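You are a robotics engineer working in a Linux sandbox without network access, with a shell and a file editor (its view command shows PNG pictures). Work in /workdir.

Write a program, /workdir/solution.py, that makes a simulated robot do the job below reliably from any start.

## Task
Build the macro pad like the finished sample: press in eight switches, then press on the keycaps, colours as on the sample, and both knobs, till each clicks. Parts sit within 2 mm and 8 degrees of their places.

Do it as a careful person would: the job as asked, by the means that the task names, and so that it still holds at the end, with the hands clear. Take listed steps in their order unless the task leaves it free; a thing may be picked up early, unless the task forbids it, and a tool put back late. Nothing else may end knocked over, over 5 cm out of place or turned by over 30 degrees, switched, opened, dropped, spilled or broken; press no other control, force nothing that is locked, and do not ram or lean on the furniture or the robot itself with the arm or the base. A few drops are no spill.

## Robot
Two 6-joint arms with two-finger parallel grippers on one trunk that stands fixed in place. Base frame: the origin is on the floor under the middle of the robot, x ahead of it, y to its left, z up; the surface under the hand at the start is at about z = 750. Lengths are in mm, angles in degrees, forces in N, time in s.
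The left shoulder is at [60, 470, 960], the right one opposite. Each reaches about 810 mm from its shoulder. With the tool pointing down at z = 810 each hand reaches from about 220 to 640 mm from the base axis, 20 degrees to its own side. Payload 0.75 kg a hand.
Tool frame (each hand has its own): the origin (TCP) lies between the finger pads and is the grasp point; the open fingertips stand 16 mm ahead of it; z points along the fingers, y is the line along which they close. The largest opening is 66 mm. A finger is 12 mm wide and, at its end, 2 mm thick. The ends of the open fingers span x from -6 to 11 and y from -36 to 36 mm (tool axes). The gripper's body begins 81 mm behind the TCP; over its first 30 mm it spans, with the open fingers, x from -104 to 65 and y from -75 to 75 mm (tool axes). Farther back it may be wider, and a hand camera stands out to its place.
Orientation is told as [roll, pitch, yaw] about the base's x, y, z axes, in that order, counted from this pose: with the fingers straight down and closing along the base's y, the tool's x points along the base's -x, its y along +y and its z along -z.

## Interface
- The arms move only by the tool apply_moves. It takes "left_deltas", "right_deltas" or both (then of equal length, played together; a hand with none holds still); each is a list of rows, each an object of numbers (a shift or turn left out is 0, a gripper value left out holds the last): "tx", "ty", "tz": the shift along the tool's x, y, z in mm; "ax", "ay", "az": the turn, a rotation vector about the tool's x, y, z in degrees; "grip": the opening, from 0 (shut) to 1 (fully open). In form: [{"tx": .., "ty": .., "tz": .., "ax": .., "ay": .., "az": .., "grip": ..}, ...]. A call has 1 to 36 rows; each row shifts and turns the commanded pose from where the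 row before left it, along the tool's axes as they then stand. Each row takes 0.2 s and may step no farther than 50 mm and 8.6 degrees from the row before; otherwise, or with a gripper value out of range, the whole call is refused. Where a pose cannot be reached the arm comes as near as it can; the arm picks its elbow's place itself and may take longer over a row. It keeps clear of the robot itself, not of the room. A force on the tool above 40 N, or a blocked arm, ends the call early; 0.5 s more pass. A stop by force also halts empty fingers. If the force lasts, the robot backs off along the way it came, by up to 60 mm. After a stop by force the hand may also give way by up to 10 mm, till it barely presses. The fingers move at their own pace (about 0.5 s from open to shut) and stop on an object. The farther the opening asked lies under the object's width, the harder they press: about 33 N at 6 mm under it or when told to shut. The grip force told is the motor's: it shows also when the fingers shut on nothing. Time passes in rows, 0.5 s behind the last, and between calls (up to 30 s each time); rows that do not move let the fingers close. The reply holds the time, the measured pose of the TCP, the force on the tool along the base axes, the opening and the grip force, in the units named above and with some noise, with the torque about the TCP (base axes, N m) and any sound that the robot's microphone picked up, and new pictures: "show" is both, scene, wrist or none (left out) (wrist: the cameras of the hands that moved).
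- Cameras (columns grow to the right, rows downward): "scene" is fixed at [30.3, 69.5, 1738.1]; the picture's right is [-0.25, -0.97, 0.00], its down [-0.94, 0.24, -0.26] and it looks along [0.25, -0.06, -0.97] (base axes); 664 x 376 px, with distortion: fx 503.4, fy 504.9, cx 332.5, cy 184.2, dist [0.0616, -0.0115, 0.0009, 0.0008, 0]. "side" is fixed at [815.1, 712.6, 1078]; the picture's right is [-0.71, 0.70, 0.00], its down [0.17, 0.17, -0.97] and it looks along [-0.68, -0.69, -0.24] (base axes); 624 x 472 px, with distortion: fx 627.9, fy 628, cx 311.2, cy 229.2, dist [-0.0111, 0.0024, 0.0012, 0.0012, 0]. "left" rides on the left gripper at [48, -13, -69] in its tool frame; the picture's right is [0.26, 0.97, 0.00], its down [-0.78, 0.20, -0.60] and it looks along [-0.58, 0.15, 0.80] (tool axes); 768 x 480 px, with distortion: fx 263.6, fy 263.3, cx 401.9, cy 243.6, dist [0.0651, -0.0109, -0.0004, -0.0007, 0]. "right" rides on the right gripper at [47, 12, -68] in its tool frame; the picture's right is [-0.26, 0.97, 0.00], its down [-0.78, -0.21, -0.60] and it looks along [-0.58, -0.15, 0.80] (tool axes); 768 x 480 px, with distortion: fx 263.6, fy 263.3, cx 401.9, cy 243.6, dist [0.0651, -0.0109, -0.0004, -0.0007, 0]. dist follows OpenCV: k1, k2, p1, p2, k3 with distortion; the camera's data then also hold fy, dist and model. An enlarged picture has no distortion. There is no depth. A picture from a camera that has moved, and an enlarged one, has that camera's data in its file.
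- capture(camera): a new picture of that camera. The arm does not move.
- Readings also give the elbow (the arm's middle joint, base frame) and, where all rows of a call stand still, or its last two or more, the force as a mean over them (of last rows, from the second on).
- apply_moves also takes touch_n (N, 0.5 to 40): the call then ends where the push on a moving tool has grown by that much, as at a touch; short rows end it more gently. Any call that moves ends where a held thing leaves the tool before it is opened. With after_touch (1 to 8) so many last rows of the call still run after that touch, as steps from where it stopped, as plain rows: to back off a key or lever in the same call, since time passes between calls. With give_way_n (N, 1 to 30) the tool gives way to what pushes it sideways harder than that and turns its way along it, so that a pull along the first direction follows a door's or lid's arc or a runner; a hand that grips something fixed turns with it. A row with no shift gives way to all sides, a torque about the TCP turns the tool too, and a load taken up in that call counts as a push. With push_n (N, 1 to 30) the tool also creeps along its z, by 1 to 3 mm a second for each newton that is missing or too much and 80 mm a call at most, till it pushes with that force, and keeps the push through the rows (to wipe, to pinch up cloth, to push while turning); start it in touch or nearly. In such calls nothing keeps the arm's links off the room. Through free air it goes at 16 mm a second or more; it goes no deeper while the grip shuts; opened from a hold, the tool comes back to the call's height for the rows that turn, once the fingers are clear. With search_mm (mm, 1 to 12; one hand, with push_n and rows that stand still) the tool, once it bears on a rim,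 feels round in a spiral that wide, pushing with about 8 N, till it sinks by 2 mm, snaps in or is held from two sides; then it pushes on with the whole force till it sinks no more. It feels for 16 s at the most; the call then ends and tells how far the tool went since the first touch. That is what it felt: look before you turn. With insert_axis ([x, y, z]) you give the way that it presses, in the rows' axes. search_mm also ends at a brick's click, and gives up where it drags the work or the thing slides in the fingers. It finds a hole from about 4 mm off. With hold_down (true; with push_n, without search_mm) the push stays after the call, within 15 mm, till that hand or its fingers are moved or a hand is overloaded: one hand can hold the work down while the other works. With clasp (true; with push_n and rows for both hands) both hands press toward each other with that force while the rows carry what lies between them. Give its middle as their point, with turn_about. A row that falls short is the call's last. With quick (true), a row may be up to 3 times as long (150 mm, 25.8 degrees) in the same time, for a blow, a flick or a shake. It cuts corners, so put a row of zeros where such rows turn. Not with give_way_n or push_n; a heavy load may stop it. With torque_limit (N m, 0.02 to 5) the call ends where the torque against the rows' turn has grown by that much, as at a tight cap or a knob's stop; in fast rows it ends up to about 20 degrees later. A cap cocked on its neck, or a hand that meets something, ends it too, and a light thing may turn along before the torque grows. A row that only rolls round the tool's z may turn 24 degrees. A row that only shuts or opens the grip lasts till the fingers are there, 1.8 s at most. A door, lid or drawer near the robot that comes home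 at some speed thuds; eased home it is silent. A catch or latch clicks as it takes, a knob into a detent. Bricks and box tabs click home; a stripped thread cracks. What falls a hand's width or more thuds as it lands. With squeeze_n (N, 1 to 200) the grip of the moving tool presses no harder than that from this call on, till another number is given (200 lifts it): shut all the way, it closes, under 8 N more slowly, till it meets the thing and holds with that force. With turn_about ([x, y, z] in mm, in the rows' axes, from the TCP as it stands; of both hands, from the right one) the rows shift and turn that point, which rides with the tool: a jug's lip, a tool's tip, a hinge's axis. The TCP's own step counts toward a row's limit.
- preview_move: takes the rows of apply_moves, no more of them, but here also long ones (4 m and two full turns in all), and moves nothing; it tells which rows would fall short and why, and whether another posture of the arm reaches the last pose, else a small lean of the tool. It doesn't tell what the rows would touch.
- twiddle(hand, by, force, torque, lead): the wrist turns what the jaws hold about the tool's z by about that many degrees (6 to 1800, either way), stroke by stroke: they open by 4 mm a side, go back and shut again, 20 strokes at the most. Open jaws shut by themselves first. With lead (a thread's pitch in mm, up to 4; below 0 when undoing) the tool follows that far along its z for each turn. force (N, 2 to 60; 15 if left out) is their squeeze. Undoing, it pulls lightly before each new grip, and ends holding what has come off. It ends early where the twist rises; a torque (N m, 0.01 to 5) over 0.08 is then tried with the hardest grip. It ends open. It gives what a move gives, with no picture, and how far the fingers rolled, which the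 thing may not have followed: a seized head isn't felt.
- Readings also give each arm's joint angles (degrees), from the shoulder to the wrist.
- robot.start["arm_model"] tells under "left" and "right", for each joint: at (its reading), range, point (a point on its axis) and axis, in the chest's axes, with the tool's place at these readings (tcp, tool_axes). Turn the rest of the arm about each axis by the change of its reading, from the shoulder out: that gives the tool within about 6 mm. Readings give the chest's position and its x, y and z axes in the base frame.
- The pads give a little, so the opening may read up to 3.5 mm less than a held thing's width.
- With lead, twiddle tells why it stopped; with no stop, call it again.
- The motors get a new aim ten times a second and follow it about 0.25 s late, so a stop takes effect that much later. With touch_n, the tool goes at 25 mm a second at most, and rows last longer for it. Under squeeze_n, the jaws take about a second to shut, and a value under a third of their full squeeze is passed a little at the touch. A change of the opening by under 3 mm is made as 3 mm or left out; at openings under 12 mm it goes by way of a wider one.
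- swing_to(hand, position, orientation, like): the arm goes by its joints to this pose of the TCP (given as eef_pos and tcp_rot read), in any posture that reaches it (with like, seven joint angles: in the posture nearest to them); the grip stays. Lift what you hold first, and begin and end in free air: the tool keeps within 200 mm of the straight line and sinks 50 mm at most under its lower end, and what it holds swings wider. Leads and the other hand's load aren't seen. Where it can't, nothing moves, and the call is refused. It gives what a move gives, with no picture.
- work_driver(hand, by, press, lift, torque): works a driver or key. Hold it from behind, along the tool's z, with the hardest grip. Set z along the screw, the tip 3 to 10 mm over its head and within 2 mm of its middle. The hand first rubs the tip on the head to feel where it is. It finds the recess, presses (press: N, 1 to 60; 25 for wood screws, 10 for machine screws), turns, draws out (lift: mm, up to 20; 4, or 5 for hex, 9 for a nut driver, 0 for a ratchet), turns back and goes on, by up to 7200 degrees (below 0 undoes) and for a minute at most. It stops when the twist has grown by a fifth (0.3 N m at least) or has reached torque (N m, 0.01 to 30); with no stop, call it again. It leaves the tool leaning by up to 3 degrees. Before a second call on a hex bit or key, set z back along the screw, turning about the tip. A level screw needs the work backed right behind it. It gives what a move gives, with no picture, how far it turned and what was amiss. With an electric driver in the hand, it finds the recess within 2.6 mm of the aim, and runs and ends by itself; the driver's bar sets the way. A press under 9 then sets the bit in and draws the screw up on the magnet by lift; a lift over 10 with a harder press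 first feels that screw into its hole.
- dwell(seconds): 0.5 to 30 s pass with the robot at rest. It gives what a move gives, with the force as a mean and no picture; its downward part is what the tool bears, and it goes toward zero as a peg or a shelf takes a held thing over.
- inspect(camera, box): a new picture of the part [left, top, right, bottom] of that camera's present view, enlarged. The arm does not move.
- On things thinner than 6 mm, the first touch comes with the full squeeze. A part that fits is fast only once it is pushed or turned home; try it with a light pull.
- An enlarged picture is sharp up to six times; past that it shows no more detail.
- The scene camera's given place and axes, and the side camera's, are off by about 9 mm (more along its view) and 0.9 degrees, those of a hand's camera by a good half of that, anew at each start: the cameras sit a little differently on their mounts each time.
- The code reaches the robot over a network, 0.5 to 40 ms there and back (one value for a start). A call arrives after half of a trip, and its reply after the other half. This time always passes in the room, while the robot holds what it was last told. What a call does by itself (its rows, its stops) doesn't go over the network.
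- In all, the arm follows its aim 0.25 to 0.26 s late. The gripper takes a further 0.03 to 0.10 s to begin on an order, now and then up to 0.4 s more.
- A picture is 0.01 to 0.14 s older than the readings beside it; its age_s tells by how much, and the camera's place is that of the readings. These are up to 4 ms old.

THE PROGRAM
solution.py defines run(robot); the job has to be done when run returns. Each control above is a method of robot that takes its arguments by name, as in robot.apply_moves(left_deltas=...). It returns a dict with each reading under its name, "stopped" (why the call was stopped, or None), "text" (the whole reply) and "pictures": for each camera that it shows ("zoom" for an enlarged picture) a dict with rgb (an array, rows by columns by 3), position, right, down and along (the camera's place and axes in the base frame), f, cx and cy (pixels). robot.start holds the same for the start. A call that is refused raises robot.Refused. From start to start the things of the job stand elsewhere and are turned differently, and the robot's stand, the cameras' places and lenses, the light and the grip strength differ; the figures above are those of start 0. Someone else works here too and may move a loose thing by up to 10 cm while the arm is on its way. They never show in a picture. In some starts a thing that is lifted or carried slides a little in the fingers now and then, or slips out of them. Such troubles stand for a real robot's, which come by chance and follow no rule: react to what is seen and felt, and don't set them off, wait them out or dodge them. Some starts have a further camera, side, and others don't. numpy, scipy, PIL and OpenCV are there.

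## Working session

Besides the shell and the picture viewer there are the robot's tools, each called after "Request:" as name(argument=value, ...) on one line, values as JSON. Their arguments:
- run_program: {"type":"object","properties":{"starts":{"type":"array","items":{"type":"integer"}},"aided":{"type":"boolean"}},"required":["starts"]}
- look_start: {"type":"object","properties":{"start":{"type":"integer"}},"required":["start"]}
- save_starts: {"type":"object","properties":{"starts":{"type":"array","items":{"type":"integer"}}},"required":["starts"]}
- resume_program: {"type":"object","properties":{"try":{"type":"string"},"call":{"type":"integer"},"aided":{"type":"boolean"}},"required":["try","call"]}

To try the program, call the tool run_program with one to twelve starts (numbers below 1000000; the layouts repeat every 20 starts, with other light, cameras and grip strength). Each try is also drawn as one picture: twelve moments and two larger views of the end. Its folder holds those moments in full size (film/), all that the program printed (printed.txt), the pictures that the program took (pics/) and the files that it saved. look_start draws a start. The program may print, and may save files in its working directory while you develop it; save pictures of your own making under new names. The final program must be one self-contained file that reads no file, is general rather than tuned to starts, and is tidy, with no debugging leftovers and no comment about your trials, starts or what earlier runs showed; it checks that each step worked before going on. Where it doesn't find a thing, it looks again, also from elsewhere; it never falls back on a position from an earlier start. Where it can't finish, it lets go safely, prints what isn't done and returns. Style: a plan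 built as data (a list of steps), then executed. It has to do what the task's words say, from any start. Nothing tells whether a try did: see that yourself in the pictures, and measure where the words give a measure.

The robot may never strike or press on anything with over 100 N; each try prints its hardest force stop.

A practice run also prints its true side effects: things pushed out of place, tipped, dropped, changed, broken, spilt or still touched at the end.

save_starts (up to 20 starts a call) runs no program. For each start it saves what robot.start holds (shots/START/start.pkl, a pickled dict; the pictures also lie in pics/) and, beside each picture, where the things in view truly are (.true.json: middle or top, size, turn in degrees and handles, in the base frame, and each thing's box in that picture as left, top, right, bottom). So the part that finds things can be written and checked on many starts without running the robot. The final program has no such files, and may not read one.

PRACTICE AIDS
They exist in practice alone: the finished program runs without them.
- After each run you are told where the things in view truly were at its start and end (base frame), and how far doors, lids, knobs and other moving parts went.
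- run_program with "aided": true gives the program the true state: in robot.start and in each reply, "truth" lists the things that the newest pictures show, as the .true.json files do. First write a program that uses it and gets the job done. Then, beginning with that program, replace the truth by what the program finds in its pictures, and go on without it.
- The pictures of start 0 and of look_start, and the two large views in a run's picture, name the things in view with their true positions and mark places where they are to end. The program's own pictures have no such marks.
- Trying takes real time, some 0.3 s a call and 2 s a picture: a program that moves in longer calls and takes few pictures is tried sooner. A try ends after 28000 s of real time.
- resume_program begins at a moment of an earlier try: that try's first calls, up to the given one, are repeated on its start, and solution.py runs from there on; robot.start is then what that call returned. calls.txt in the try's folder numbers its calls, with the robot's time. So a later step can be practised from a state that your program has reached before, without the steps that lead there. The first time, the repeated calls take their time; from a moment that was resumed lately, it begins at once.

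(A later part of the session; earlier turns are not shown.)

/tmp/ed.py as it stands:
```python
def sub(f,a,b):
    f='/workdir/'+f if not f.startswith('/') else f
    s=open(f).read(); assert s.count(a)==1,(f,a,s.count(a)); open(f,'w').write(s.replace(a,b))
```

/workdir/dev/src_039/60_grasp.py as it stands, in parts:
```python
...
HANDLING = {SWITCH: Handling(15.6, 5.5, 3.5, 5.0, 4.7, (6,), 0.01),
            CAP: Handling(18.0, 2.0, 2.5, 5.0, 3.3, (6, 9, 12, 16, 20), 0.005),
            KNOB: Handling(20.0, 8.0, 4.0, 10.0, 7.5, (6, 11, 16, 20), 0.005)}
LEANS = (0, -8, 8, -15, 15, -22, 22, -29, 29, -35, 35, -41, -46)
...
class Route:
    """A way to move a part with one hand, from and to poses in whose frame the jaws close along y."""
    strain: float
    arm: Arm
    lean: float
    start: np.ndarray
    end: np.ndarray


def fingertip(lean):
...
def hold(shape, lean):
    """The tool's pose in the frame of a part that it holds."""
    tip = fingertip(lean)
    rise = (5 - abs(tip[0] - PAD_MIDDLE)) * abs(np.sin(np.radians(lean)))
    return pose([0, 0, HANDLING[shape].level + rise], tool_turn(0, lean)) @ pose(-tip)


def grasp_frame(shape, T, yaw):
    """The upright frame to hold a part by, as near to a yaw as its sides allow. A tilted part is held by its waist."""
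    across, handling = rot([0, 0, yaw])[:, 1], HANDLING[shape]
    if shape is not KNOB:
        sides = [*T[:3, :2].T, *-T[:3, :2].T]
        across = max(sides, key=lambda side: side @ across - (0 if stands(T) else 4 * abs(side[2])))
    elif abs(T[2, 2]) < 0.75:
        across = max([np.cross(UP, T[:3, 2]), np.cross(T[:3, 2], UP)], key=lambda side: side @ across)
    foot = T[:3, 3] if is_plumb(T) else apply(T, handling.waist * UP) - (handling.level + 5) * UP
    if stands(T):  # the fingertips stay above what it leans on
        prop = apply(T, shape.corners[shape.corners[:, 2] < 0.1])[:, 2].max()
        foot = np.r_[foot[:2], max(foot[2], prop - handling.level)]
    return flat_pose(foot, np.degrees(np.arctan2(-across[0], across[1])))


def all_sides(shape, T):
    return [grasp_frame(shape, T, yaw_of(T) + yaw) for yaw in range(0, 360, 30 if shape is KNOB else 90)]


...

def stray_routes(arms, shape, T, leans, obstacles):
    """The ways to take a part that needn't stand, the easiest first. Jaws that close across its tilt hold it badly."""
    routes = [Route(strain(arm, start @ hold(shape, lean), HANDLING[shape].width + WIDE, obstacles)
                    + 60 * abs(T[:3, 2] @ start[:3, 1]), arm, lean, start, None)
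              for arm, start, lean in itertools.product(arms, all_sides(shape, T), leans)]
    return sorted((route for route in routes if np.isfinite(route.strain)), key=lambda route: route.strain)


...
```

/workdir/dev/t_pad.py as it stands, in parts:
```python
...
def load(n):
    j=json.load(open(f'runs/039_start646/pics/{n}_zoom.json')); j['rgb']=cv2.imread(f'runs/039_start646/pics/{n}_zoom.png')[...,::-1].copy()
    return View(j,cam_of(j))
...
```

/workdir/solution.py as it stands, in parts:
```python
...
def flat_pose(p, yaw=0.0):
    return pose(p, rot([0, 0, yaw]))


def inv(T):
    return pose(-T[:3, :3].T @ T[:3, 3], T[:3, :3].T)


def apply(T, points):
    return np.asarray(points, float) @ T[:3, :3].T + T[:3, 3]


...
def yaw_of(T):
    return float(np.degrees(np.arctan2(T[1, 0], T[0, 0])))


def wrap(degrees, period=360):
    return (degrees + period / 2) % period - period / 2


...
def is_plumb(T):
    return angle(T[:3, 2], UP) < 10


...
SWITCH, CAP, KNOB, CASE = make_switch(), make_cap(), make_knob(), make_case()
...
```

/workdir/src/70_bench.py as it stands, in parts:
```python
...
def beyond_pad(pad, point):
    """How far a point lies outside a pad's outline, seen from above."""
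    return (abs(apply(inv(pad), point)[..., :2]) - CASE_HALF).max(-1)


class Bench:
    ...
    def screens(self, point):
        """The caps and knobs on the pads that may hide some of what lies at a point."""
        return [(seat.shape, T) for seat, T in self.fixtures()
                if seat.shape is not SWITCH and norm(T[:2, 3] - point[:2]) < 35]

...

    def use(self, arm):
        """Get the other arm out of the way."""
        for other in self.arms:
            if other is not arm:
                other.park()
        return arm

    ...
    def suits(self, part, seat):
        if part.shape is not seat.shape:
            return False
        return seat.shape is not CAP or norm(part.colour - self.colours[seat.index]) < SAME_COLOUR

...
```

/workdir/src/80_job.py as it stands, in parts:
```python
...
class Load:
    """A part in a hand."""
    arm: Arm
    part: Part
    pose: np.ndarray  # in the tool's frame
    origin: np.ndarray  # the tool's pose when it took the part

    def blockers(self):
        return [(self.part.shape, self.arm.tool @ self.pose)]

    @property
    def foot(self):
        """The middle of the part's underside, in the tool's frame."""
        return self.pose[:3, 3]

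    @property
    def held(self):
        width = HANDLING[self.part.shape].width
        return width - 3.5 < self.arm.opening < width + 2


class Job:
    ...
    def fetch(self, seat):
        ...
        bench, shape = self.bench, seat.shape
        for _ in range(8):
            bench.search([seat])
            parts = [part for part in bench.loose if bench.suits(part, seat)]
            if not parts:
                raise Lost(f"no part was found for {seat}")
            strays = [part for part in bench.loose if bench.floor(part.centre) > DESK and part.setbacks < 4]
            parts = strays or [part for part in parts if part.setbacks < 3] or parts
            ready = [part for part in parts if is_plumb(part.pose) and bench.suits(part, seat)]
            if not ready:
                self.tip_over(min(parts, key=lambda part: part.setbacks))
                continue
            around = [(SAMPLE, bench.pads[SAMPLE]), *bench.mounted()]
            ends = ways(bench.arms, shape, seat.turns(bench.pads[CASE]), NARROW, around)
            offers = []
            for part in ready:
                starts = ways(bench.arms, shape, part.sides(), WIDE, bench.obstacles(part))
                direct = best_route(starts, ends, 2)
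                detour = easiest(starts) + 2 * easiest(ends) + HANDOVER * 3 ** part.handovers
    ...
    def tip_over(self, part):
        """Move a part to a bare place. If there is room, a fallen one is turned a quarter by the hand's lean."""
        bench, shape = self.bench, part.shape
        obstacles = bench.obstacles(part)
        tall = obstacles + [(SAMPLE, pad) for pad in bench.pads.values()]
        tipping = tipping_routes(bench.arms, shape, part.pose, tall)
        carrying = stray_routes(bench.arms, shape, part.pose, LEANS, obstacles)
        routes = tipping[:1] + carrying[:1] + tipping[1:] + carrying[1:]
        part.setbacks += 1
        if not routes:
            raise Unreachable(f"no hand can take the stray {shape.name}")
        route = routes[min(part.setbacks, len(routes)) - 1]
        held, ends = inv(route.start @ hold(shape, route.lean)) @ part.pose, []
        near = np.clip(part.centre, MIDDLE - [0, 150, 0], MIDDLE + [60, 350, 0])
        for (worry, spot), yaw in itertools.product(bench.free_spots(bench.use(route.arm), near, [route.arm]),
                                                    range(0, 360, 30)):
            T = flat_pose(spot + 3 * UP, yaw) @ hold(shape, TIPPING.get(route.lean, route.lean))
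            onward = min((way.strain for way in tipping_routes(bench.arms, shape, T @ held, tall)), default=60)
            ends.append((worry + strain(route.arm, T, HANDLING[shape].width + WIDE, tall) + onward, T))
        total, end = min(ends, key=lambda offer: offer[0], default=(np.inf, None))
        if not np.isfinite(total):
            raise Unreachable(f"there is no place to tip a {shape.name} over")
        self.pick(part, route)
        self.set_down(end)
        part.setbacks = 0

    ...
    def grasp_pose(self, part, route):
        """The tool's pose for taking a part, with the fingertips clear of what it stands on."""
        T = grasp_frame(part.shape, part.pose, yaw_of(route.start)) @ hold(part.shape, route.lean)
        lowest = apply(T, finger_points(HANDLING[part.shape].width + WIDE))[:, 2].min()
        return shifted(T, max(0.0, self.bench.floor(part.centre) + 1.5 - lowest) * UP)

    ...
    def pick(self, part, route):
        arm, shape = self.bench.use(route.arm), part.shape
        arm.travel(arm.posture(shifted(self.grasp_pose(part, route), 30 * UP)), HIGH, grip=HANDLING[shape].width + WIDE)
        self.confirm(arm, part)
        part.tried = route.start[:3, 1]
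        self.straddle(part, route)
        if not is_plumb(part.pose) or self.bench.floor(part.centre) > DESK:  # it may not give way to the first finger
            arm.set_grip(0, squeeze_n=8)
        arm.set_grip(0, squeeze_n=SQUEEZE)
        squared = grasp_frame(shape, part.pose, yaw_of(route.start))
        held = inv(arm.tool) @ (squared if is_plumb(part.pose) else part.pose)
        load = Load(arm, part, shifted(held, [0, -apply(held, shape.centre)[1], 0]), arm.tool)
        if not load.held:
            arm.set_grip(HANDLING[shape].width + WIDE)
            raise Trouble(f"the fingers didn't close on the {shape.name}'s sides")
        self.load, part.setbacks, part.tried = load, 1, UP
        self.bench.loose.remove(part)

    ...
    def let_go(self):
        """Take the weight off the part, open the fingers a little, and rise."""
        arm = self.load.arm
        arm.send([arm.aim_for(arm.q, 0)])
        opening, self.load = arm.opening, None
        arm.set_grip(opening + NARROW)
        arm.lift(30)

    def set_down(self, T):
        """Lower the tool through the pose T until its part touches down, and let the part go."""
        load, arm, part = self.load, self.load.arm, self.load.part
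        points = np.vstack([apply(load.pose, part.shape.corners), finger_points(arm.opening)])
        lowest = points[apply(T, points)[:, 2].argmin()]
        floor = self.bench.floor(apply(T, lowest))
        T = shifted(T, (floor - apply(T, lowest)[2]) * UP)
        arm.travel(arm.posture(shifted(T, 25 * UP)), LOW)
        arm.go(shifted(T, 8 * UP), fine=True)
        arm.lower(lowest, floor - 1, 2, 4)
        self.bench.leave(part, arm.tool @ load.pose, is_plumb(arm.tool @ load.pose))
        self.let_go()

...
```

```bash
cd /workdir && ls runs/040_start0 ; for s in 0 3 9; do echo == $s; cut -c1-170 runs/040_start$s/printed.txt | grep -E 'DROP|press home|Not done|built' | head -60; done; cat dev/dbg.py | head -80
```

```text
calls.txt
film
film.png
log.txt
pics
printed.txt
s001.jpg
s002.jpg
s003.jpg
s004.jpg
s005.jpg
s006.jpg
s007.jpg
s008.jpg
s009.jpg
s010.jpg
s011.jpg
s012.jpg
s013.jpg
s014.jpg
s015.jpg
s016.jpg
s017.jpg
s018.jpg
s019.jpg
s020.jpg
s021.jpg
s022.jpg
s023.jpg
s024.jpg
s024.pkl
s025.jpg
s025.pkl
s026.jpg
s026.pkl
s027.jpg
s027.pkl
s028.jpg
s028.pkl
s029.jpg
s029.pkl
s030.jpg
s030.pkl
s031.jpg
s031.pkl
s032.jpg
s032.pkl
s033.jpg
s034.jpg
s035.jpg
s036.jpg
s037.jpg
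s038.jpg
s039.jpg
s040.jpg
s041.jpg
s042.jpg
s043.jpg
s044.jpg
s044.pkl
s045.jpg
s045.pkl
s046.jpg
s046.pkl
s047.jpg
s047.pkl
s048.jpg
s048.pkl
s049.jpg
s049.pkl
s050.jpg
s050.pkl
s051.jpg
s051.pkl
s052.jpg
s052.pkl
s053.jpg
s053.pkl
s054.jpg
s055.jpg
s056.jpg
s056.pkl
s057.jpg
s057.pkl
s058.jpg
s059.jpg
s060.jpg
s060.pkl
s061.jpg
s061.pkl
s062.jpg
s063.jpg
s064.jpg
s064.pkl
s065.jpg
s065.pkl
s066.jpg
s067.jpg
s068.jpg
s068.pkl
s069.jpg
s069.pkl
s070.jpg
s071.jpg
s072.jpg
s073.jpg
s074.jpg
s075.jpg
s076.jpg
s077.jpg
s078.jpg
s079.jpg
s080.jpg
s081.jpg
s081.pkl
s082.jpg
s082.pkl
s083.jpg
s083.pkl
s084.jpg
s084.pkl
s085.jpg
s085.pkl
s086.jpg
s086.pkl
s087.jpg
s087.pkl
s088.jpg
s088.pkl
s089.jpg
s089.pkl
s090.jpg
s090.pkl
s091.jpg
s091.pkl
s092.jpg
s092.pkl
s093.jpg
s093.pkl
s094.jpg
s094.pkl
s095.jpg
s095.pkl
s096.jpg
s096.pkl
s097.jpg
s097.pkl
s098.jpg
s098.pkl
s099.jpg
s099.pkl
s100.jpg
s100.pkl
s101.jpg
s101.pkl
s102.jpg
s102.pkl
s103.jpg
s103.pkl
s104.jpg
s104.pkl
s105.jpg
s105.pkl
s106.jpg
s106.pkl
s107.jpg
s107.pkl
s108.jpg
s108.pkl
s109.jpg
s109.pkl
s110.jpg
s110.pkl
s111.jpg
s111.pkl
s112.jpg
s112.pkl
s113.jpg
s113.pkl
s114.jpg
s114.pkl
s115.jpg
s115.pkl
s116.jpg
s116.pkl
s117.jpg
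s117.pkl
s118.jpg
s118.pkl
s119.jpg
s119.pkl
s120.jpg
s120.pkl
s121.jpg
s121.pkl
s122.jpg
s122.pkl
s123.jpg
s123.pkl
s124.jpg
s124.pkl
s125.jpg
s125.pkl
s126.jpg
s126.pkl
s127.jpg
s127.pkl
s128.jpg
s128.pkl
s129.jpg
s129.pkl
s130.jpg
s130.pkl
s131.jpg
s131.pkl
s132.jpg
s132.pkl
s133.jpg
s133.pkl
s134.jpg
s134.pkl
s135.jpg
s135.pkl
s136.jpg
s136.pkl
s137.jpg
s137.pkl
s138.jpg
s138.pkl
s139.jpg
s139.pkl
s140.jpg
s140.pkl
s141.jpg
s141.pkl
s142.jpg
s142.pkl
s143.jpg
s143.pkl
s144.jpg
s144.pkl
s145.jpg
s145.pkl
s146.jpg
s146.pkl
s147.jpg
s147.pkl
s148.jpg
s148.pkl
s149.jpg
s149.pkl
s150.jpg
s150.pkl
s151.jpg
s151.pkl
s152.jpg
s152.pkl
s153.jpg
s153.pkl
s154.jpg
s154.pkl
s155.jpg
s155.pkl
s156.jpg
s156.pkl
s157.jpg
s157.pkl
s158.jpg
s158.pkl
s159.jpg
s159.pkl
s160.jpg
s160.pkl
s161.jpg
s161.pkl
s162.jpg
s162.pkl
s163.jpg
s163.pkl
s164.jpg
s164.pkl
s165.jpg
s165.pkl
s166.jpg
s166.pkl
s167.jpg
s167.pkl
s168.jpg
s168.pkl
s169.jpg
s169.pkl
s170.jpg
s170.pkl
s171.jpg
s171.pkl
s172.jpg
s172.pkl
s173.jpg
s173.pkl
s174.jpg
s174.pkl
s175.jpg
s175.pkl
s176.jpg
s176.pkl
s177.jpg
s177.pkl
s178.jpg
s178.pkl
s179.jpg
s179.pkl
s180.jpg
s180.pkl
s181.jpg
s181.pkl
s182.jpg
s182.pkl
s183.jpg
s183.pkl
s184.jpg
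s184.pkl
s185.jpg
s185.pkl
s186.jpg
s186.pkl
s187.jpg
s187.pkl
s188.jpg
s188.pkl
s189.jpg
s189.pkl
s190.jpg
s190.pkl
s191.jpg
s191.pkl
s192.jpg
s192.pkl
s193.jpg
s193.pkl
s194.jpg
s194.pkl
s195.jpg
s195.pkl
s196.jpg
s196.pkl
s197.jpg
s197.pkl
s198.jpg
s198.pkl
s199.jpg
s199.pkl
s200.jpg
s200.pkl
s201.jpg
s201.pkl
s202.jpg
s202.pkl
s203.jpg
s203.pkl
s204.jpg
s204.pkl
s205.jpg
s205.pkl
s206.jpg
s206.pkl
s207.jpg
s208.jpg
s208.pkl
s209.jpg
s209.pkl
s210.jpg
s210.pkl
s211.jpg
s211.pkl
s212.jpg
s212.pkl
s213.jpg
s213.pkl
s214.jpg
s214.pkl
s215.jpg
s215.pkl
s216.jpg
s216.pkl
s217.jpg
s217.pkl
s218.jpg
s218.pkl
s219.jpg
s219.pkl
s220.jpg
s220.pkl
s221.jpg
s221.pkl
s222.jpg
s222.pkl
s223.jpg
s223.pkl
s224.jpg
s224.pkl
s225.jpg
s225.pkl
s226.jpg
s226.pkl
s227.jpg
s227.pkl
s228.jpg
s228.pkl
s229.jpg
s229.pkl
s230.jpg
s230.pkl
s231.jpg
s231.pkl
s232.jpg
s232.pkl
s233.jpg
s233.pkl
s234.jpg
s234.pkl
s235.jpg
s235.pkl
s236.jpg
s236.pkl
s237.jpg
s237.pkl
s238.jpg
s238.pkl
s239.jpg
s239.pkl
s240.jpg
s240.pkl
s241.jpg
s241.pkl
s242.jpg
s242.pkl
s243.jpg
s243.pkl
s244.jpg
s244.pkl
s245.jpg
s245.pkl
s246.jpg
s246.pkl
s247.jpg
s247.pkl
s248.jpg
s248.pkl
s249.jpg
s249.pkl
s250.jpg
s250.pkl
s251.jpg
s251.pkl
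s252.jpg
s252.pkl
s253.jpg
s253.pkl
s254.jpg
s254.pkl
s255.jpg
s255.pkl
s256.jpg
s256.pkl
s257.jpg
s257.pkl
s258.jpg
s258.pkl
s259.jpg
s259.pkl
s260.jpg
s260.pkl
s261.jpg
s261.pkl
s262.jpg
s262.pkl
s263.jpg
s263.pkl
s264.jpg
s264.pkl
s265.jpg
s265.pkl
s266.jpg
s266.pkl
s267.jpg
s267.pkl
s268.jpg
s268.pkl
s269.jpg
s269.pkl
s270.jpg
s270.pkl
s271.jpg
s271.pkl
s272.jpg
s272.pkl
s273.jpg
s273.pkl
s274.jpg
s274.pkl
s275.jpg
s275.pkl
s276.jpg
s276.pkl
s277.jpg
s277.pkl
s278.jpg
s278.pkl
s279.jpg
s279.pkl
s280.jpg
s280.pkl
s281.jpg
s281.pkl
s282.jpg
s282.pkl
s283.jpg
s283.pkl
s284.jpg
s284.pkl
s285.jpg
s285.pkl
s286.jpg
s286.pkl
s287.jpg
s287.pkl
s288.jpg
s288.pkl
s289.jpg
s289.pkl
s290.jpg
s290.pkl
s291.jpg
s291.pkl
s292.jpg
s292.pkl
s293.jpg
s293.pkl
s294.jpg
s294.pkl
s295.jpg
s295.pkl
s296.jpg
s296.pkl
s297.jpg
s297.pkl
s298.jpg
s298.pkl
s299.jpg
s299.pkl
s300.jpg
s300.pkl
s301.jpg
s301.pkl
s302.jpg
s302.pkl
s303.jpg
s303.pkl
s304.jpg
s304.pkl
s305.jpg
s305.pkl
s306.jpg
s306.pkl
s307.jpg
s307.pkl
s308.jpg
s308.pkl
s309.jpg
s309.pkl
s310.jpg
s310.pkl
s311.jpg
s311.pkl
s312.jpg
s312.pkl
s313.jpg
s313.pkl
s314.jpg
s314.pkl
s315.jpg
s315.pkl
s316.jpg
s316.pkl
s317.jpg
s317.pkl
s318.jpg
s318.pkl
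s319.jpg
s319.pkl
s320.jpg
s320.pkl
s321.jpg
s321.pkl
s322.jpg
s322.pkl
s323.jpg
s323.pkl
s324.jpg
s324.pkl
s325.jpg
s325.pkl
s326.jpg
s326.pkl
s327.jpg
s327.pkl
s328.jpg
s328.pkl
s329.jpg
s329.pkl
s330.jpg
s330.pkl
s331.jpg
s331.pkl
s332.jpg
s332.pkl
s333.jpg
s333.pkl
s334.jpg
s334.pkl
s335.jpg
s335.pkl
s336.jpg
s336.pkl
s337.jpg
s337.pkl
s338.jpg
s338.pkl
s339.jpg
s339.pkl
s340.jpg
s340.pkl
s341.jpg
s341.pkl
s342.jpg
s342.pkl
s343.jpg
s343.pkl
s344.jpg
s344.pkl
s345.jpg
s345.pkl
s346.jpg
s346.pkl
s347.jpg
s347.pkl
s348.jpg
s348.pkl
s349.jpg
s349.pkl
s350.jpg
s350.pkl
s351.jpg
s351.pkl
s352.jpg
s352.pkl
s353.jpg
s353.pkl
s354.jpg
s354.pkl
s355.jpg
s355.pkl
s356.jpg
s356.pkl
s357.jpg
s357.pkl
s358.jpg
s358.pkl
s359.jpg
s359.pkl
s360.jpg
s360.pkl
s361.jpg
s361.pkl
s362.jpg
s362.pkl
s363.jpg
s363.pkl
s364.jpg
s364.pkl
s365.jpg
s365.pkl
s366.jpg
s366.pkl
s367.jpg
s367.pkl
s368.jpg
s368.pkl
s369.jpg
s369.pkl
s370.jpg
s370.pkl
s371.jpg
s371.pkl
s372.jpg
s372.pkl
s373.jpg
s373.pkl
s374.jpg
s374.pkl
s375.jpg
s375.pkl
s376.jpg
s376.pkl
s377.jpg
s377.pkl
s378.jpg
s378.pkl
s379.jpg
s379.pkl
s380.jpg
s380.pkl
s381.jpg
s381.pkl
s382.jpg
s382.pkl
s383.jpg
s383.pkl
s384.jpg
s384.pkl
s385.jpg
s385.pkl
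s386.jpg
s386.pkl
s387.jpg
s387.pkl
s388.jpg
s388.pkl
s389.jpg
s389.pkl
s390.jpg
s390.pkl
s391.jpg
s391.pkl
s392.jpg
s392.pkl
s393.jpg
s393.pkl
s394.jpg
s394.pkl
s395.jpg
s395.pkl
s396.jpg
s396.pkl
s397.jpg
s397.pkl
s398.jpg
s398.pkl
s399.jpg
s399.pkl
s400.jpg
s400.pkl
s401.jpg
s401.pkl
s402.jpg
s402.pkl
s403.jpg
s403.pkl
s404.jpg
s404.pkl
s405.jpg
s405.pkl
s406.jpg
s406.pkl
s407.jpg
s407.pkl
s408.jpg
s408.pkl
s409.jpg
s409.pkl
s410.jpg
s410.pkl
s411.jpg
s411.pkl
s412.jpg
s412.pkl
s413.jpg
s413.pkl
s414.jpg
s414.pkl
s415.jpg
s415.pkl
s416.jpg
s416.pkl
s417.jpg
s417.pkl
s418.jpg
s418.pkl
s419.jpg
s419.pkl
s420.jpg
s420.pkl
s421.jpg
s421.pkl
s422.jpg
s422.pkl
s423.jpg
s423.pkl
s424.jpg
s424.pkl
s425.jpg
s425.pkl
s426.jpg
s426.pkl
s427.jpg
s427.pkl
s428.jpg
s428.pkl
s429.jpg
s429.pkl
s430.jpg
s430.pkl
s431.jpg
s431.pkl
s432.jpg
s432.pkl
s433.jpg
s433.pkl
s434.jpg
s434.pkl
s435.jpg
s435.pkl
s436.jpg
s436.pkl
s437.jpg
s437.pkl
s438.jpg
s438.pkl
s439.jpg
s439.pkl
s440.jpg
s440.pkl
s441.jpg
s441.pkl
s442.jpg
s442.pkl
s443.jpg
s443.pkl
s444.jpg
s444.pkl
s445.jpg
s445.pkl
s446.jpg
s446.pkl
s447.jpg
s447.pkl
s448.jpg
s448.pkl
s449.jpg
s449.pkl
s450.jpg
s450.pkl
s451.jpg
s451.pkl
s452.jpg
s452.pkl
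s453.jpg
s453.pkl
s454.jpg
s454.pkl
s455.jpg
s455.pkl
s456.jpg
s456.pkl
s457.jpg
s457.pkl
s458.jpg
s458.pkl
s459.jpg
s459.pkl
s460.jpg
s460.pkl
s461.jpg
s461.pkl
s462.jpg
s463.jpg
s464.jpg
s465.jpg
s465.pkl
s466.jpg
s466.pkl
s467.jpg
s467.pkl
s468.jpg
s468.pkl
s469.jpg
s469.pkl
s470.jpg
s470.pkl
s471.jpg
s471.pkl
s472.jpg
s472.pkl
s473.jpg
s473.pkl
s474.jpg
s474.pkl
s475.jpg
s475.pkl
s476.jpg
s476.pkl
s477.jpg
s477.pkl
s478.jpg
s478.pkl
s479.jpg
s479.pkl
s480.jpg
s480.pkl
s481.jpg
s481.pkl
s482.jpg
s482.pkl
s483.jpg
s483.pkl
s484.jpg
s484.pkl
s485.jpg
s485.pkl
s486.jpg
s486.pkl
s487.jpg
s487.pkl
s488.jpg
s488.pkl
s489.jpg
s489.pkl
s490.jpg
s490.pkl
s491.jpg
s491.pkl
s492.jpg
s492.pkl
s493.jpg
s493.pkl
s494.jpg
s494.pkl
s495.jpg
s495.pkl
s496.jpg
s496.pkl
s497.jpg
s497.pkl
s498.jpg
s498.pkl
s499.jpg
s499.pkl
s500.jpg
s500.pkl
s501.jpg
s501.pkl
s502.jpg
s502.pkl
s503.jpg
s503.pkl
s504.jpg
s504.pkl
s505.jpg
s505.pkl
s506.jpg
s506.pkl
s507.jpg
s507.pkl
s508.jpg
s508.pkl
s509.jpg
s509.pkl
s510.jpg
s510.pkl
s511.jpg
s511.pkl
s512.jpg
s512.pkl
s513.jpg
s513.pkl
s514.jpg
s514.pkl
s515.jpg
s515.pkl
s516.jpg
s516.pkl
s517.jpg
s517.pkl
s518.jpg
s518.pkl
s519.jpg
s519.pkl
s520.jpg
s520.pkl
s521.jpg
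s521.pkl
s522.jpg
s522.pkl
s523.jpg
s523.pkl
s524.jpg
s524.pkl
s525.jpg
s525.pkl
s526.jpg
s526.pkl
s527.jpg
s527.pkl
s528.jpg
s528.pkl
s529.jpg
s529.pkl
s530.jpg
s530.pkl
s531.jpg
s531.pkl
s532.jpg
s532.pkl
s533.jpg
s533.pkl
s534.jpg
s534.pkl
s535.jpg
s535.pkl
s536.jpg
s536.pkl
s537.jpg
s537.pkl
s538.jpg
s538.pkl
s539.jpg
s539.pkl
s540.jpg
s540.pkl
s541.jpg
s541.pkl
s542.jpg
s542.pkl
s543.jpg
s543.pkl
s544.jpg
s544.pkl
s545.jpg
s545.pkl
s546.jpg
s546.pkl
s547.jpg
s547.pkl
s548.jpg
s548.pkl
s549.jpg
s549.pkl
s550.jpg
s550.pkl
s551.jpg
s551.pkl
s552.jpg
s552.pkl
s553.jpg
s553.pkl
s554.jpg
s554.pkl
s555.jpg
s555.pkl
s556.jpg
s556.pkl
s557.jpg
s557.pkl
s558.jpg
s558.pkl
s559.jpg
s559.pkl
s560.jpg
s560.pkl
s561.jpg
s561.pkl
s562.jpg
s562.pkl
s563.jpg
s563.pkl
s564.jpg
s564.pkl
s565.jpg
s565.pkl
s566.jpg
s566.pkl
s567.jpg
s567.pkl
s568.jpg
s568.pkl
s569.jpg
s569.pkl
s570.jpg
s570.pkl
s571.jpg
s571.pkl
s572.jpg
s572.pkl
s573.jpg
s573.pkl
s574.jpg
s574.pkl
s575.jpg
s575.pkl
s576.jpg
s576.pkl
s577.jpg
s577.pkl
s578.jpg
s578.pkl
s579.jpg
s579.pkl
s580.jpg
s580.pkl
s581.jpg
s581.pkl
s582.jpg
s582.pkl
s583.jpg
s583.pkl
s584.jpg
s584.pkl
s585.jpg
s585.pkl
s586.jpg
s586.pkl
s587.jpg
s587.pkl
s588.jpg
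s588.pkl
s589.jpg
s589.pkl
s590.jpg
s590.pkl
s591.jpg
s591.pkl
s592.jpg
s592.pkl
s593.jpg
s593.pkl
s594.jpg
s594.pkl
s595.jpg
s595.pkl
s596.jpg
s596.pkl
s597.jpg
s597.pkl
s598.jpg
s598.pkl
s599.jpg
s599.pkl
s600.jpg
s600.pkl
s601.jpg
s601.pkl
s602.jpg
s602.pkl
s603.jpg
s603.pkl
s604.jpg
s604.pkl
s605.jpg
s605.pkl
s606.jpg
s606.pkl
s607.jpg
s607.pkl
s608.jpg
s608.pkl
s609.jpg
s609.pkl
s610.jpg
s610.pkl
s611.jpg
s611.pkl
s612.jpg
s612.pkl
s613.jpg
s613.pkl
s614.jpg
s614.pkl
s615.jpg
s615.pkl
s616.jpg
s616.pkl
s617.jpg
s617.pkl
s618.jpg
s618.pkl
s619.jpg
s619.pkl
s620.jpg
s620.pkl
s621.jpg
s621.pkl
s622.jpg
s622.pkl
s623.jpg
s623.pkl
s624.jpg
s624.pkl
s625.jpg
s625.pkl
s626.jpg
s626.pkl
s627.jpg
s627.pkl
s628.jpg
s628.pkl
s629.jpg
s629.pkl
s630.jpg
s630.pkl
s631.jpg
s631.pkl
s632.jpg
s632.pkl
s633.jpg
s633.pkl
s634.jpg
s634.pkl
s635.jpg
s635.pkl
s636.jpg
s636.pkl
s637.jpg
s637.pkl
s638.jpg
s638.pkl
s639.jpg
s639.pkl
s640.jpg
s640.pkl
s641.jpg
s641.pkl
s642.jpg
s642.pkl
s643.jpg
s643.pkl
s644.jpg
s644.pkl
s645.jpg
s645.pkl
s646.jpg
s646.pkl
s647.jpg
s647.pkl
s648.jpg
s648.pkl
s649.jpg
s649.pkl
s650.jpg
s650.pkl
s651.jpg
s651.pkl
s652.jpg
s652.pkl
s653.jpg
s653.pkl
s654.jpg
s654.pkl
s655.jpg
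s655.pkl
s656.jpg
s656.pkl
s657.jpg
s657.pkl
s658.jpg
s658.pkl
s659.jpg
s659.pkl
s660.jpg
s660.pkl
s661.jpg
s661.pkl
s662.jpg
s662.pkl
s663.jpg
s663.pkl
s664.jpg
s664.pkl
s665.jpg
s665.pkl
s666.jpg
s666.pkl
s667.jpg
s667.pkl
s668.jpg
s668.pkl
s669.jpg
s669.pkl
s670.jpg
s670.pkl
s671.jpg
s671.pkl
s672.jpg
s672.pkl
s673.jpg
s673.pkl
s674.jpg
s674.pkl
s675.jpg
s675.pkl
s676.jpg
s676.pkl
s677.jpg
s677.pkl
s678.jpg
s678.pkl
s679.jpg
s679.pkl
s680.jpg
s680.pkl
s681.jpg
s681.pkl
s682.jpg
s682.pkl
s683.jpg
s683.pkl
s684.jpg
s684.pkl
s685.jpg
s685.pkl
s686.jpg
s686.pkl
s687.jpg
s687.pkl
s688.jpg
s688.pkl
s689.jpg
s689.pkl
s690.jpg
s690.pkl
s691.jpg
s691.pkl
s692.jpg
s692.pkl
s693.jpg
s693.pkl
s694.jpg
s694.pkl
s695.jpg
s695.pkl
s696.jpg
s696.pkl
s697.jpg
s697.pkl
s698.jpg
s698.pkl
s699.jpg
s699.pkl
s700.jpg
s700.pkl
s701.jpg
s701.pkl
s702.jpg
s702.pkl
s703.jpg
s703.pkl
s704.jpg
s704.pkl
s705.jpg
s705.pkl
s706.jpg
s706.pkl
s707.jpg
s707.pkl
s708.jpg
s708.pkl
s709.jpg
s709.pkl
s710.jpg
s710.pkl
s711.jpg
s711.pkl
s712.jpg
s712.pkl
s713.jpg
s713.pkl
s714.jpg
s714.pkl
s715.jpg
s715.pkl
s716.jpg
s716.pkl
s717.jpg
s717.pkl
s718.jpg
s718.pkl
s719.jpg
s720.jpg
s721.jpg
s722.jpg
s723.jpg
s724.jpg
s725.jpg
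s726.jpg
s727.jpg
s728.jpg
s729.jpg
s729.pkl
s730.jpg
s730.pkl
s731.jpg
s731.pkl
s732.jpg
s732.pkl
s733.jpg
s733.pkl
s734.jpg
s734.pkl
s735.jpg
s735.pkl
s736.jpg
s736.pkl
s737.jpg
s737.pkl
s738.jpg
s738.pkl
s739.jpg
s739.pkl
s740.jpg
s740.pkl
s741.jpg
s741.pkl
s742.jpg
s742.pkl
s743.jpg
s743.pkl
s744.jpg
s744.pkl
s745.jpg
s745.pkl
s746.jpg
s746.pkl
s747.jpg
s747.pkl
s748.jpg
s748.pkl
s749.jpg
s749.pkl
s750.jpg
s750.pkl
s751.jpg
s751.pkl
s752.jpg
s752.pkl
s753.jpg
s753.pkl
s754.jpg
s754.pkl
s755.jpg
s755.pkl
s756.jpg
s756.pkl
s757.jpg
s757.pkl
s758.jpg
s758.pkl
s759.jpg
s759.pkl
s760.jpg
s760.pkl
s761.jpg
s761.pkl
s762.jpg
s762.pkl
s763.jpg
s763.pkl
s764.jpg
s764.pkl
s765.jpg
s765.pkl
s766.jpg
s766.pkl
s767.jpg
s767.pkl
s768.jpg
s768.pkl
s769.jpg
s769.pkl
s770.jpg
s770.pkl
s771.jpg
s771.pkl
s772.jpg
s772.pkl
s773.jpg
s773.pkl
s774.jpg
s774.pkl
s775.jpg
s775.pkl
s776.jpg
s776.pkl
s777.jpg
s777.pkl
s778.jpg
s778.pkl
s779.jpg
s779.pkl
s780.jpg
s780.pkl
s781.jpg
s781.pkl
s782.jpg
s782.pkl
s783.jpg
s783.pkl
s784.jpg
s784.pkl
s785.jpg
s785.pkl
s786.jpg
s786.pkl
s787.jpg
s787.pkl
s788.jpg
s788.pkl
s789.jpg
s789.pkl
s790.jpg
s790.pkl
s791.jpg
s791.pkl
s792.jpg
s792.pkl
s793.jpg
s793.pkl
s794.jpg
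s794.pkl
s795.jpg
s795.pkl
s796.jpg
s796.pkl
s797.jpg
s797.pkl
s798.jpg
s798.pkl
s799.jpg
s799.pkl
s800.jpg
s800.pkl
s801.jpg
s801.pkl
s802.jpg
s802.pkl
s803.jpg
s803.pkl
s804.jpg
s804.pkl
s805.jpg
s805.pkl
s806.jpg
s806.pkl
s807.jpg
s807.pkl
s808.jpg
s808.pkl
s809.jpg
s809.pkl
s810.jpg
s810.pkl
s811.jpg
s811.pkl
s812.jpg
s812.pkl
s813.jpg
s813.pkl
s814.jpg
s814.pkl
s815.jpg
s815.pkl
s816.jpg
s816.pkl
s817.jpg
s817.pkl
s818.jpg
s818.pkl
s819.jpg
s819.pkl
s820.jpg
s820.pkl
s821.jpg
s821.pkl
s822.jpg
s822.pkl
s823.jpg
s823.pkl
s824.jpg
s824.pkl
s825.jpg
s825.pkl
s826.jpg
s826.pkl
s827.jpg
s827.pkl
s828.jpg
s828.pkl
s829.jpg
s829.pkl
s830.jpg
s830.pkl
s831.jpg
s831.pkl
s832.jpg
s832.pkl
s833.jpg
s833.pkl
s834.jpg
s834.pkl
s835.jpg
s835.pkl
s836.jpg
s836.pkl
s837.jpg
s837.pkl
s838.jpg
s838.pkl
s839.jpg
s839.pkl
s840.jpg
s840.pkl
s841.jpg
s841.pkl
s842.jpg
s842.pkl
s843.jpg
s843.pkl
s844.jpg
s844.pkl
s845.jpg
s845.pkl
s846.jpg
s846.pkl
s847.jpg
s847.pkl
s848.jpg
s848.pkl
s849.jpg
s849.pkl
s850.jpg
s850.pkl
s851.jpg
s851.pkl
s852.jpg
s852.pkl
s853.jpg
s853.pkl
s854.jpg
s854.pkl
s855.jpg
s855.pkl
s856.jpg
s856.pkl
s857.jpg
s857.pkl
s858.jpg
s858.pkl
s859.jpg
s859.pkl
s860.jpg
s860.pkl
s861.jpg
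s861.pkl
s862.jpg
s862.pkl
s863.jpg
s863.pkl
s864.jpg
s864.pkl
s865.jpg
s865.pkl
s866.jpg
s866.pkl
s867.jpg
s867.pkl
s868.jpg
s868.pkl
s869.jpg
s869.pkl
s870.jpg
s870.pkl
s871.jpg
s871.pkl
s872.jpg
s872.pkl
s873.jpg
s873.pkl
s874.jpg
s874.pkl
s875.jpg
s875.pkl
s876.jpg
s876.pkl
s877.jpg
s877.pkl
s878.jpg
s878.pkl
s879.jpg
s879.pkl
s880.jpg
s880.pkl
s881.jpg
s881.pkl
s882.jpg
s882.pkl
s883.jpg
s883.pkl
s884.jpg
s884.pkl
s885.jpg
s885.pkl
s886.jpg
s886.pkl
s887.jpg
s887.pkl
s888.jpg
s888.pkl
s889.jpg
s889.pkl
s890.jpg
s890.pkl
s891.jpg
s891.pkl
s892.jpg
s892.pkl
s893.jpg
s893.pkl
s894.jpg
s894.pkl
s895.jpg
s895.pkl
s896.jpg
s896.pkl
s897.jpg
s897.pkl
s898.jpg
s898.pkl
s899.jpg
s899.pkl
s900.jpg
s900.pkl
s901.jpg
s901.pkl
s902.jpg
s902.pkl
s903.jpg
s903.pkl
s904.jpg
s904.pkl
s905.jpg
s905.pkl
s906.jpg
s906.pkl
s907.jpg
s907.pkl
s908.jpg
s908.pkl
s909.jpg
s909.pkl
s910.jpg
s910.pkl
s911.jpg
s911.pkl
s912.jpg
s912.pkl
s913.jpg
s913.pkl
s914.jpg
s914.pkl
s915.jpg
s915.pkl
s916.jpg
s916.pkl
s917.jpg
s917.pkl
s918.jpg
s918.pkl
s919.jpg
s919.pkl
s920.jpg
s920.pkl
solution.py
== 0
== 3
== 9


# ---- dev layer
import sys,pickle,time
sys.stdout=open('log.txt','w',buffering=1)
np.set_printoptions(suppress=True,linewidth=220,precision=2)
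_N=[0]
def snap(view,items,txt='',blockers=(),keep=True,more=''):
    im=view.rgb[...,::-1].copy()
    for k,(shape,T) in enumerate(items):
        rows=shape.samples(T,view.eye); P=apply(T,rows[:,:3]); P=P[~view.covered(P,[b for b in blockers if b[1] is not T])]
        for u in view.project(P):
            if abs(u).max()<5000: cv2.circle(im,(int(u[0]*16),int(u[1]*16)),15,[(0,255,0),(255,0,255),(255,255,0)][k%3],-1,cv2.LINE_AA,4)
    _N[0]+=1; txt=f'{_N[0]} '+txt
    cv2.putText(im,txt,(3,18),0,.6,(0,0,0),3);cv2.putText(im,txt,(3,18),0,.6,(255,255,0))
    cv2.imwrite(f's{_N[0]:03d}.jpg',im)
    if keep: pickle.dump(dict(pic=dict(rgb=view.rgb,f=view.f,cx=view.centre[0],cy=view.centre[1]),camera=view.camera,items=[(s.name,T) for s,T in items],blockers=[(s.name,T) for s,T in blockers],txt=txt),open(f's{_N[0]:03d}.pkl','wb'))
    print('  snap',txt,more)
def extra(reply):
    return ' | '.join(l for l in reply['text'].split('\n') if not l.startswith(('left','right','chest','t:')))
```

```bash
cd /workdir && for s in 0 3 9; do echo == $s; cut -c1-150 runs/040_start$s/log.txt | grep -E 'DROP|^press home|Not done|built' | head -32; done; cat dev/trace.py | cut -c1-220 | head -70
```

```text
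== 0
DROPPING switch 1 [-35.  25.  31.] [432.  -3. 817.]
press home switch 1: dropped on purpose
DROPPING switch 2 [-5. 15. 27.] [417. -36. 812.]
press home switch 2: dropped on purpose
press home switch 2: something is under the right hand's fingers
press home switch 2: something is in the right hand's way
press home switch 2: something is in the left hand's way
press home switch 2: something is in the left hand's way
DROPPING cap 1 [-7. 22. 24.] [434. -35. 810.]
press home cap 1: dropped on purpose
press home cap 1: the cap doesn't seem to be a loose one
press home cap 1: the cap isn't where it was seen
press home cap 1: the cap isn't where it was seen
press home cap 1: the cap isn't where it was seen
DROPPING cap 2 [-39.  22.  27.] [431.   0. 811.]
press home cap 2: dropped on purpose
== 3
press home switch 2: the switch isn't where it was seen
DROPPING switch 2 [-46.   0.  25.] [495. -38. 811.]
press home switch 2: dropped on purpose
DROPPING cap 2 [-33.  -7.  27.] [490. -48. 811.]
press home cap 2: dropped on purpose
press home cap 2: something is in the right hand's way
press home cap 2: something is in the right hand's way
press home cap 2: something is in the right hand's way
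press home cap 2: something is in the right hand's way
DROPPING knob 2 [-50. -12.  25.] [481. -38. 813.]
press home knob 2: dropped on purpose
press home knob 2: something is in the right hand's way
press home knob 2: the cap isn't where it was seen
press home knob 2: something is under the right hand's fingers
press home knob 2: something is under the right hand's fingers
press home knob 2: the right hand can't get to [512.  41. 811.]
The macro pad is built.
== 9
DROPPING switch 1 [-53. -11.  28.] [440. -45. 814.]
press home switch 1: dropped on purpose
DROPPING switch 2 [-32.  -7.  29.] [446. -68. 815.]
press home switch 2: dropped on purpose
DROPPING cap 1 [-53.  -5.  27.] [448. -46. 812.]
press home cap 1: dropped on purpose
press home cap 1: the fingers don't get down around the cap
press home cap 1: something is in the right hand's way
press home cap 1: something is under the right hand's fingers
press home cap 1: something is in the right hand's way
DROPPING cap 2 [-35.   6.  27.] [448. -72. 811.]
press home cap 2: dropped on purpose
press home cap 2: something is in the right hand's way
press home cap 2: the cap isn't where it was seen
press home cap 2: the cap isn't where it was seen
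press home cap 2: something is in the right hand's way
press home cap 2: something is in the right hand's way
press home cap 2: something is in the right hand's way
DROPPING knob 1 [-26. -19.  25.] [425. -79. 811.]
press home knob 1: dropped on purpose

# ---- dev tracing
import functools,traceback
_J=[None]; _T=[0.0]; _F={}
CAP_T=2200; CAP_R=14
class Capped(Exception): pass
def now(): return _T[0]
def fmt(T): return f'{T[:3,3].round(1)} yaw {yaw_of(T):.0f} tilt {angle(T[:3,2],UP):.0f}'
def wrap_(cls,name,before=None,after=None):
    old=cls.__dict__[name]; static=isinstance(old,staticmethod); fn=old.__func__ if static else old
    @functools.wraps(fn)
    def new(*a,**k):
        if before: before(*a,**k)
        r=fn(*a,**k)
        if after: after(r,*a,**k)
        return r
    setattr(cls,name,staticmethod(new) if static else new)
wrap_(Job,'__init__',after=lambda r,s,robot:_J.__setitem__(0,s))
_calls=[0]
def _call(reply,s,control,**k):
    _calls[0]+=1
    if 't' in reply: _T[0]=reply['t']
    if s.side+'_ft_force' in reply: _F[s.side]=np.array(reply[s.side+'_ft_force'])
    e=[l for l in reply['text'].split('\n') if l.startswith('heard')]
    if e or reply['stopped']: print('   !!',now(),e,reply['stopped'],s.tool[:3,3].round())
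    if now()>CAP_T: raise Capped()
wrap_(Arm,'call',after=_call)
wrap_(Arm,'resync',before=lambda s:print('   resync',s.side,now(),sys._getframe(3).f_code.co_name))
def _cal(r,s,arm,*a): print('calibrated',arm.side,'t',now(),'n',len(arm.chain.sightings),'misfit',round(arm.chain.misfit,1),arm.chain.errors[:12])
wrap_(Bench,'calibrate_arm',after=_cal)
wrap_(Bench,'calibrate',after=lambda r,s:print('pads',{k.name:fmt(v) for k,v in s.pads.items()},'frame',gap(pose(),s.arms[0].chain.frame)))
wrap_(Bench,'read_colours',after=lambda r,s,pad:print('colours',r.round(2).tolist()))
def _srch(r,s,seats):
    if len(seats)>1:
        print('search done t',now(),'lacking',[str(x) for x in s.lacking(seats)])
        for p in s.loose: print('   ',p.shape.name,fmt(p.pose),'m %.2f'%p.margin,p.colour if p.shape is CAP else '')
wrap_(Bench,'search',after=_srch)
wrap_(Bench,'scan',before=lambda s,c,d,t,th:print('scan',np.round(c),d,t,th,'t',now(),'loose',len(s.loose)))
_ident=identify
def identify(view,point,floor,blockers,astray=(),*a,**k):
    sh,f=_ident(view,point,floor,blockers,astray,*a,**k)
    if astray or _J[0].bench.filled: snap(view,[(sh,f.pose)],f'id {sh.name} {f.score:.2f} v{f.visible:.2f} {f.pose[:3,3].round()} t{angle(f.pose[:3,2],UP):.0f}',blockers,more=f'at {np.round(point)} fl {floor}')
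    return sh,f
_spots=spots
def spots(view,centre,half,*a):
    r=_spots(view,centre,half,*a)
    if a==(DESK+9,True): snap(view,[(KNOB,flat_pose(p-KNOB.centre)) for p,m in r[:6]],'spots',more=str(np.round(centre)))
    return r
def _see(r,s,arm,shape,guesses,blockers=(),*a,**k):
    v,f=r; who=sys._getframe(2).f_code.co_name
    snap(v,[(shape,f.pose)],f'{who} {shape.name} {f.score:.2f} v{f.visible:.2f}',arm.fingers+list(blockers),keep=margin(shape,f)<0 or not stands(f.pose),more=f'{fmt(f.pose)} moved {gap(guesses[0],f.pose).round(1)} t {now
wrap_(Bench,'see',after=_see)
_learn=Chain.learn
def learn(s,q,view,shape,fit,mark):
    b=_J[0].bench
    _learn(s,q,view,shape,fit,mark)
    if b.colours is not None and len(b.colours): snap(view,[(shape,fit.pose)],f'{shape.name} {fit.score:.2f} v{fit.visible:.2f}',b.mounted(),keep=fit.score<.45,more=f'{fmt(fit.pose)} moved {gap(b.pads[CASE],fit.pose).rou
    else: snap(view,[(shape,fit.pose)],f'cal {shape.name} {fit.score:.2f} v{fit.visible:.2f}',keep=False,more=f'{fmt(fit.pose)} misfit {s.misfit:.1f}')
Chain.learn=learn
wrap_(Bench,'find_pad_again',before=lambda s,arm,shape,*a:(snap(arm.look(),[(shape,s.pads[shape])],'LOST PAD')),after=lambda r,s,arm,shape,*a:print('FOUND PAD',fmt(s.pads[shape])))
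wrap_(Job,'pick',before=lambda s,p,r:print(f'PICK {p.shape.name} {fmt(p.pose)} by {r.arm.side} lean {r.lean} yaw {yaw_of(r.start):.0f} strain {r.strain:.1f} t {now()} call {_calls[0]}'),after=lambda _,s,p,r:print('   hel
wrap_(Job,'set_down',before=lambda s,T:print('PUT',T[:3,3].round(),'lean %.0f'%angle(T[:3,2],-UP),'part',fmt(T@s.load.pose),'t',now()))
_tr=[0]
def _rec(s):
    _tr[0]+=1; print('RECOVER t',now(),'call',_calls[0],[(a.tool[:3,3].round(),a.opening) for a in s.bench.arms])
    if _tr[0]>CAP_R: raise Capped()
wrap_(Job,'recover',before=_rec)
_seat=[None]
wrap_(Job,'insert',before=lambda s,seat:(_seat.__setitem__(0,seat),print('INSERT',seat,'t',now())))
wrap_(Job,'press',before=lambda s,seat:(_seat.__setitem__(0,seat),print('PRESS',seat,'t',now())))
```

```bash
cd /workdir && rm -rf dev/src_040 && cp -r src dev/src_040 && cat dev/ed.py && cat > /tmp/e.py <<'EOF'
from ed import sub
sub('60_grasp.py','''    start: np.ndarray
    end: np.ndarray
''','''    start: np.ndarray
    end: np.ndarray
    lane: np.ndarray = None  # the pose of the pad between whose rows of caps the part lies
''')
sub('60_grasp.py','''def grasp_frame(shape, T, yaw):
    """The upright frame to hold a part by, as near to a yaw as its sides allow. A tilted part is held by its waist."""
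''','''def grasp_frame(shape, T, yaw, lane=None):
    """The upright frame to hold a part by, as near to a yaw as its sides allow. A tilted part is held by its waist.

    Between a pad's rows of caps the jaws close along the rows, however the part is turned.
    """
''')
sub('60_grasp.py','''    return flat_pose(foot, np.degrees(np.arctan2(-across[0], across[1])))


def all_sides(shape, T):
    return [grasp_frame(shape, T, yaw_of(T) + yaw) for yaw in range(0, 360, 30 if shape is KNOB else 90)]
''','''    if lane is not None:
        x, y, z = apply(inv(lane), foot)
        return flat_pose(apply(lane, [x, np.clip(y, -7, 7), z]), yaw + wrap(yaw_of(lane) + 90 - yaw, 180))
    return flat_pose(foot, np.degrees(np.arctan2(-across[0], across[1])))


def all_sides(shape, T, lane=None):
    step = 180 if lane is not None else 30 if shape is KNOB else 90
    return [grasp_frame(shape, T, yaw_of(T) + yaw, lane) for yaw in range(0, 360, step)]
''')
sub('60_grasp.py','''def stray_routes(arms, shape, T, leans, obstacles):''','''def stray_routes(arms, shape, T, leans, obstacles, lane=None):''')
sub('60_grasp.py','''arm, lean, start, None)
              for arm, start, lean in itertools.product(arms, all_sides(shape, T), leans)]''','''arm, lean, start, None, lane)
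              for arm, start, lean in itertools.product(arms, all_sides(shape, T, lane), leans)]''')
sub('70_bench.py','''    def use(self, arm):
''','''    def lane(self, point):
        """The pose of the pad between whose rows of caps a point lies, if it does."""
        for pad in self.pads.values():
            if beyond_pad(pad, point) < 0 and abs(apply(inv(pad), point)[1]) < 15 and self.screens(point):
                return pad
        return None

    def use(self, arm):
''')
sub('80_job.py','''    origin: np.ndarray  # the tool's pose when it took the part
''','''    origin: np.ndarray  # the tool's pose when it took the part
    by_sides: bool  # if not, the jaws may have it by its corners or its ends
''')
sub('80_job.py','''        width = HANDLING[self.part.shape].width
        return width - 3.5 < self.arm.opening < width + 2
''','''        width, play = HANDLING[self.part.shape].width, 0 if self.by_sides else 6
        return width - 3.5 - play < self.arm.opening < width + 2 + play
''')
sub('80_job.py','''            ready = [part for part in parts if is_plumb(part.pose) and bench.suits(part, seat)]
''','''            ready = [part for part in parts
                     if is_plumb(part.pose) and bench.suits(part, seat) and bench.lane(part.centre) is None]
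''')
sub('80_job.py','''stray_routes(bench.arms, shape, part.pose, LEANS, obstacles)''','''stray_routes(bench.arms, shape, part.pose, LEANS, obstacles, bench.lane(part.centre))''')
sub('80_job.py','''        T = grasp_frame(part.shape, part.pose, yaw_of(route.start)) @ hold(part.shape, route.lean)
''','''        T = grasp_frame(part.shape, part.pose, yaw_of(route.start), route.lane) @ hold(part.shape, route.lean)
''')
sub('80_job.py','''[0, -apply(held, shape.centre)[1], 0]), arm.tool)''','''[0, -apply(held, shape.centre)[1], 0]), arm.tool, route.lane is None)''')
sub('80_job.py','''is_plumb(arm.tool @ load.pose))
        self.let_go()''','''load.by_sides and is_plumb(arm.tool @ load.pose))
        self.let_go()''')
EOF
PYTHONPATH=dev python3 /tmp/e.py && python3 dev/build.py && awk 'length>120' solution.py; grep -n "Load(" src/*.py dev/trace.py
```

```text
def sub(f,a,b):
    f='/workdir/'+f if not f.startswith('/') else f
    s=open(f).read(); assert s.count(a)==1,(f,a,s.count(a)); open(f,'w').write(s.replace(a,b))
src/80_job.py:222:        load = Load(arm, part, shifted(held, [0, -apply(held, shape.centre)[1], 0]), arm.tool)Traceback (most recent call last):
  File "/tmp/e.py", line 2, in <module>
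    sub('60_grasp.py','''    start: np.ndarray
    ~~~^^^^^^^^^^^^^^^^^^^^^^^^^^^^^^^^^^^^^^^
        end: np.ndarray
        ^^^^^^^^^^^^^^^
    ...<2 lines>...
        lane: np.ndarray = None  # the pose of the pad between whose rows of caps the part lies
        ^^^^^^^^^^^^^^^^^^^^^^^^^^^^^^^^^^^^^^^^^^^^^^^^^^^^^^^^^^^^^^^^^^^^^^^^^^^^^^^^^^^^^^^
    ''')
    ^^^^
  File "/tmp/ed.py", line 3, in sub
    s=open(f).read(); assert s.count(a)==1,(f,a,s.count(a)); open(f,'w').write(s.replace(a,b))
      ~~~~^^^
FileNotFoundError: [Errno 2] No such file or directory: '/workdir/60_grasp.py'
```

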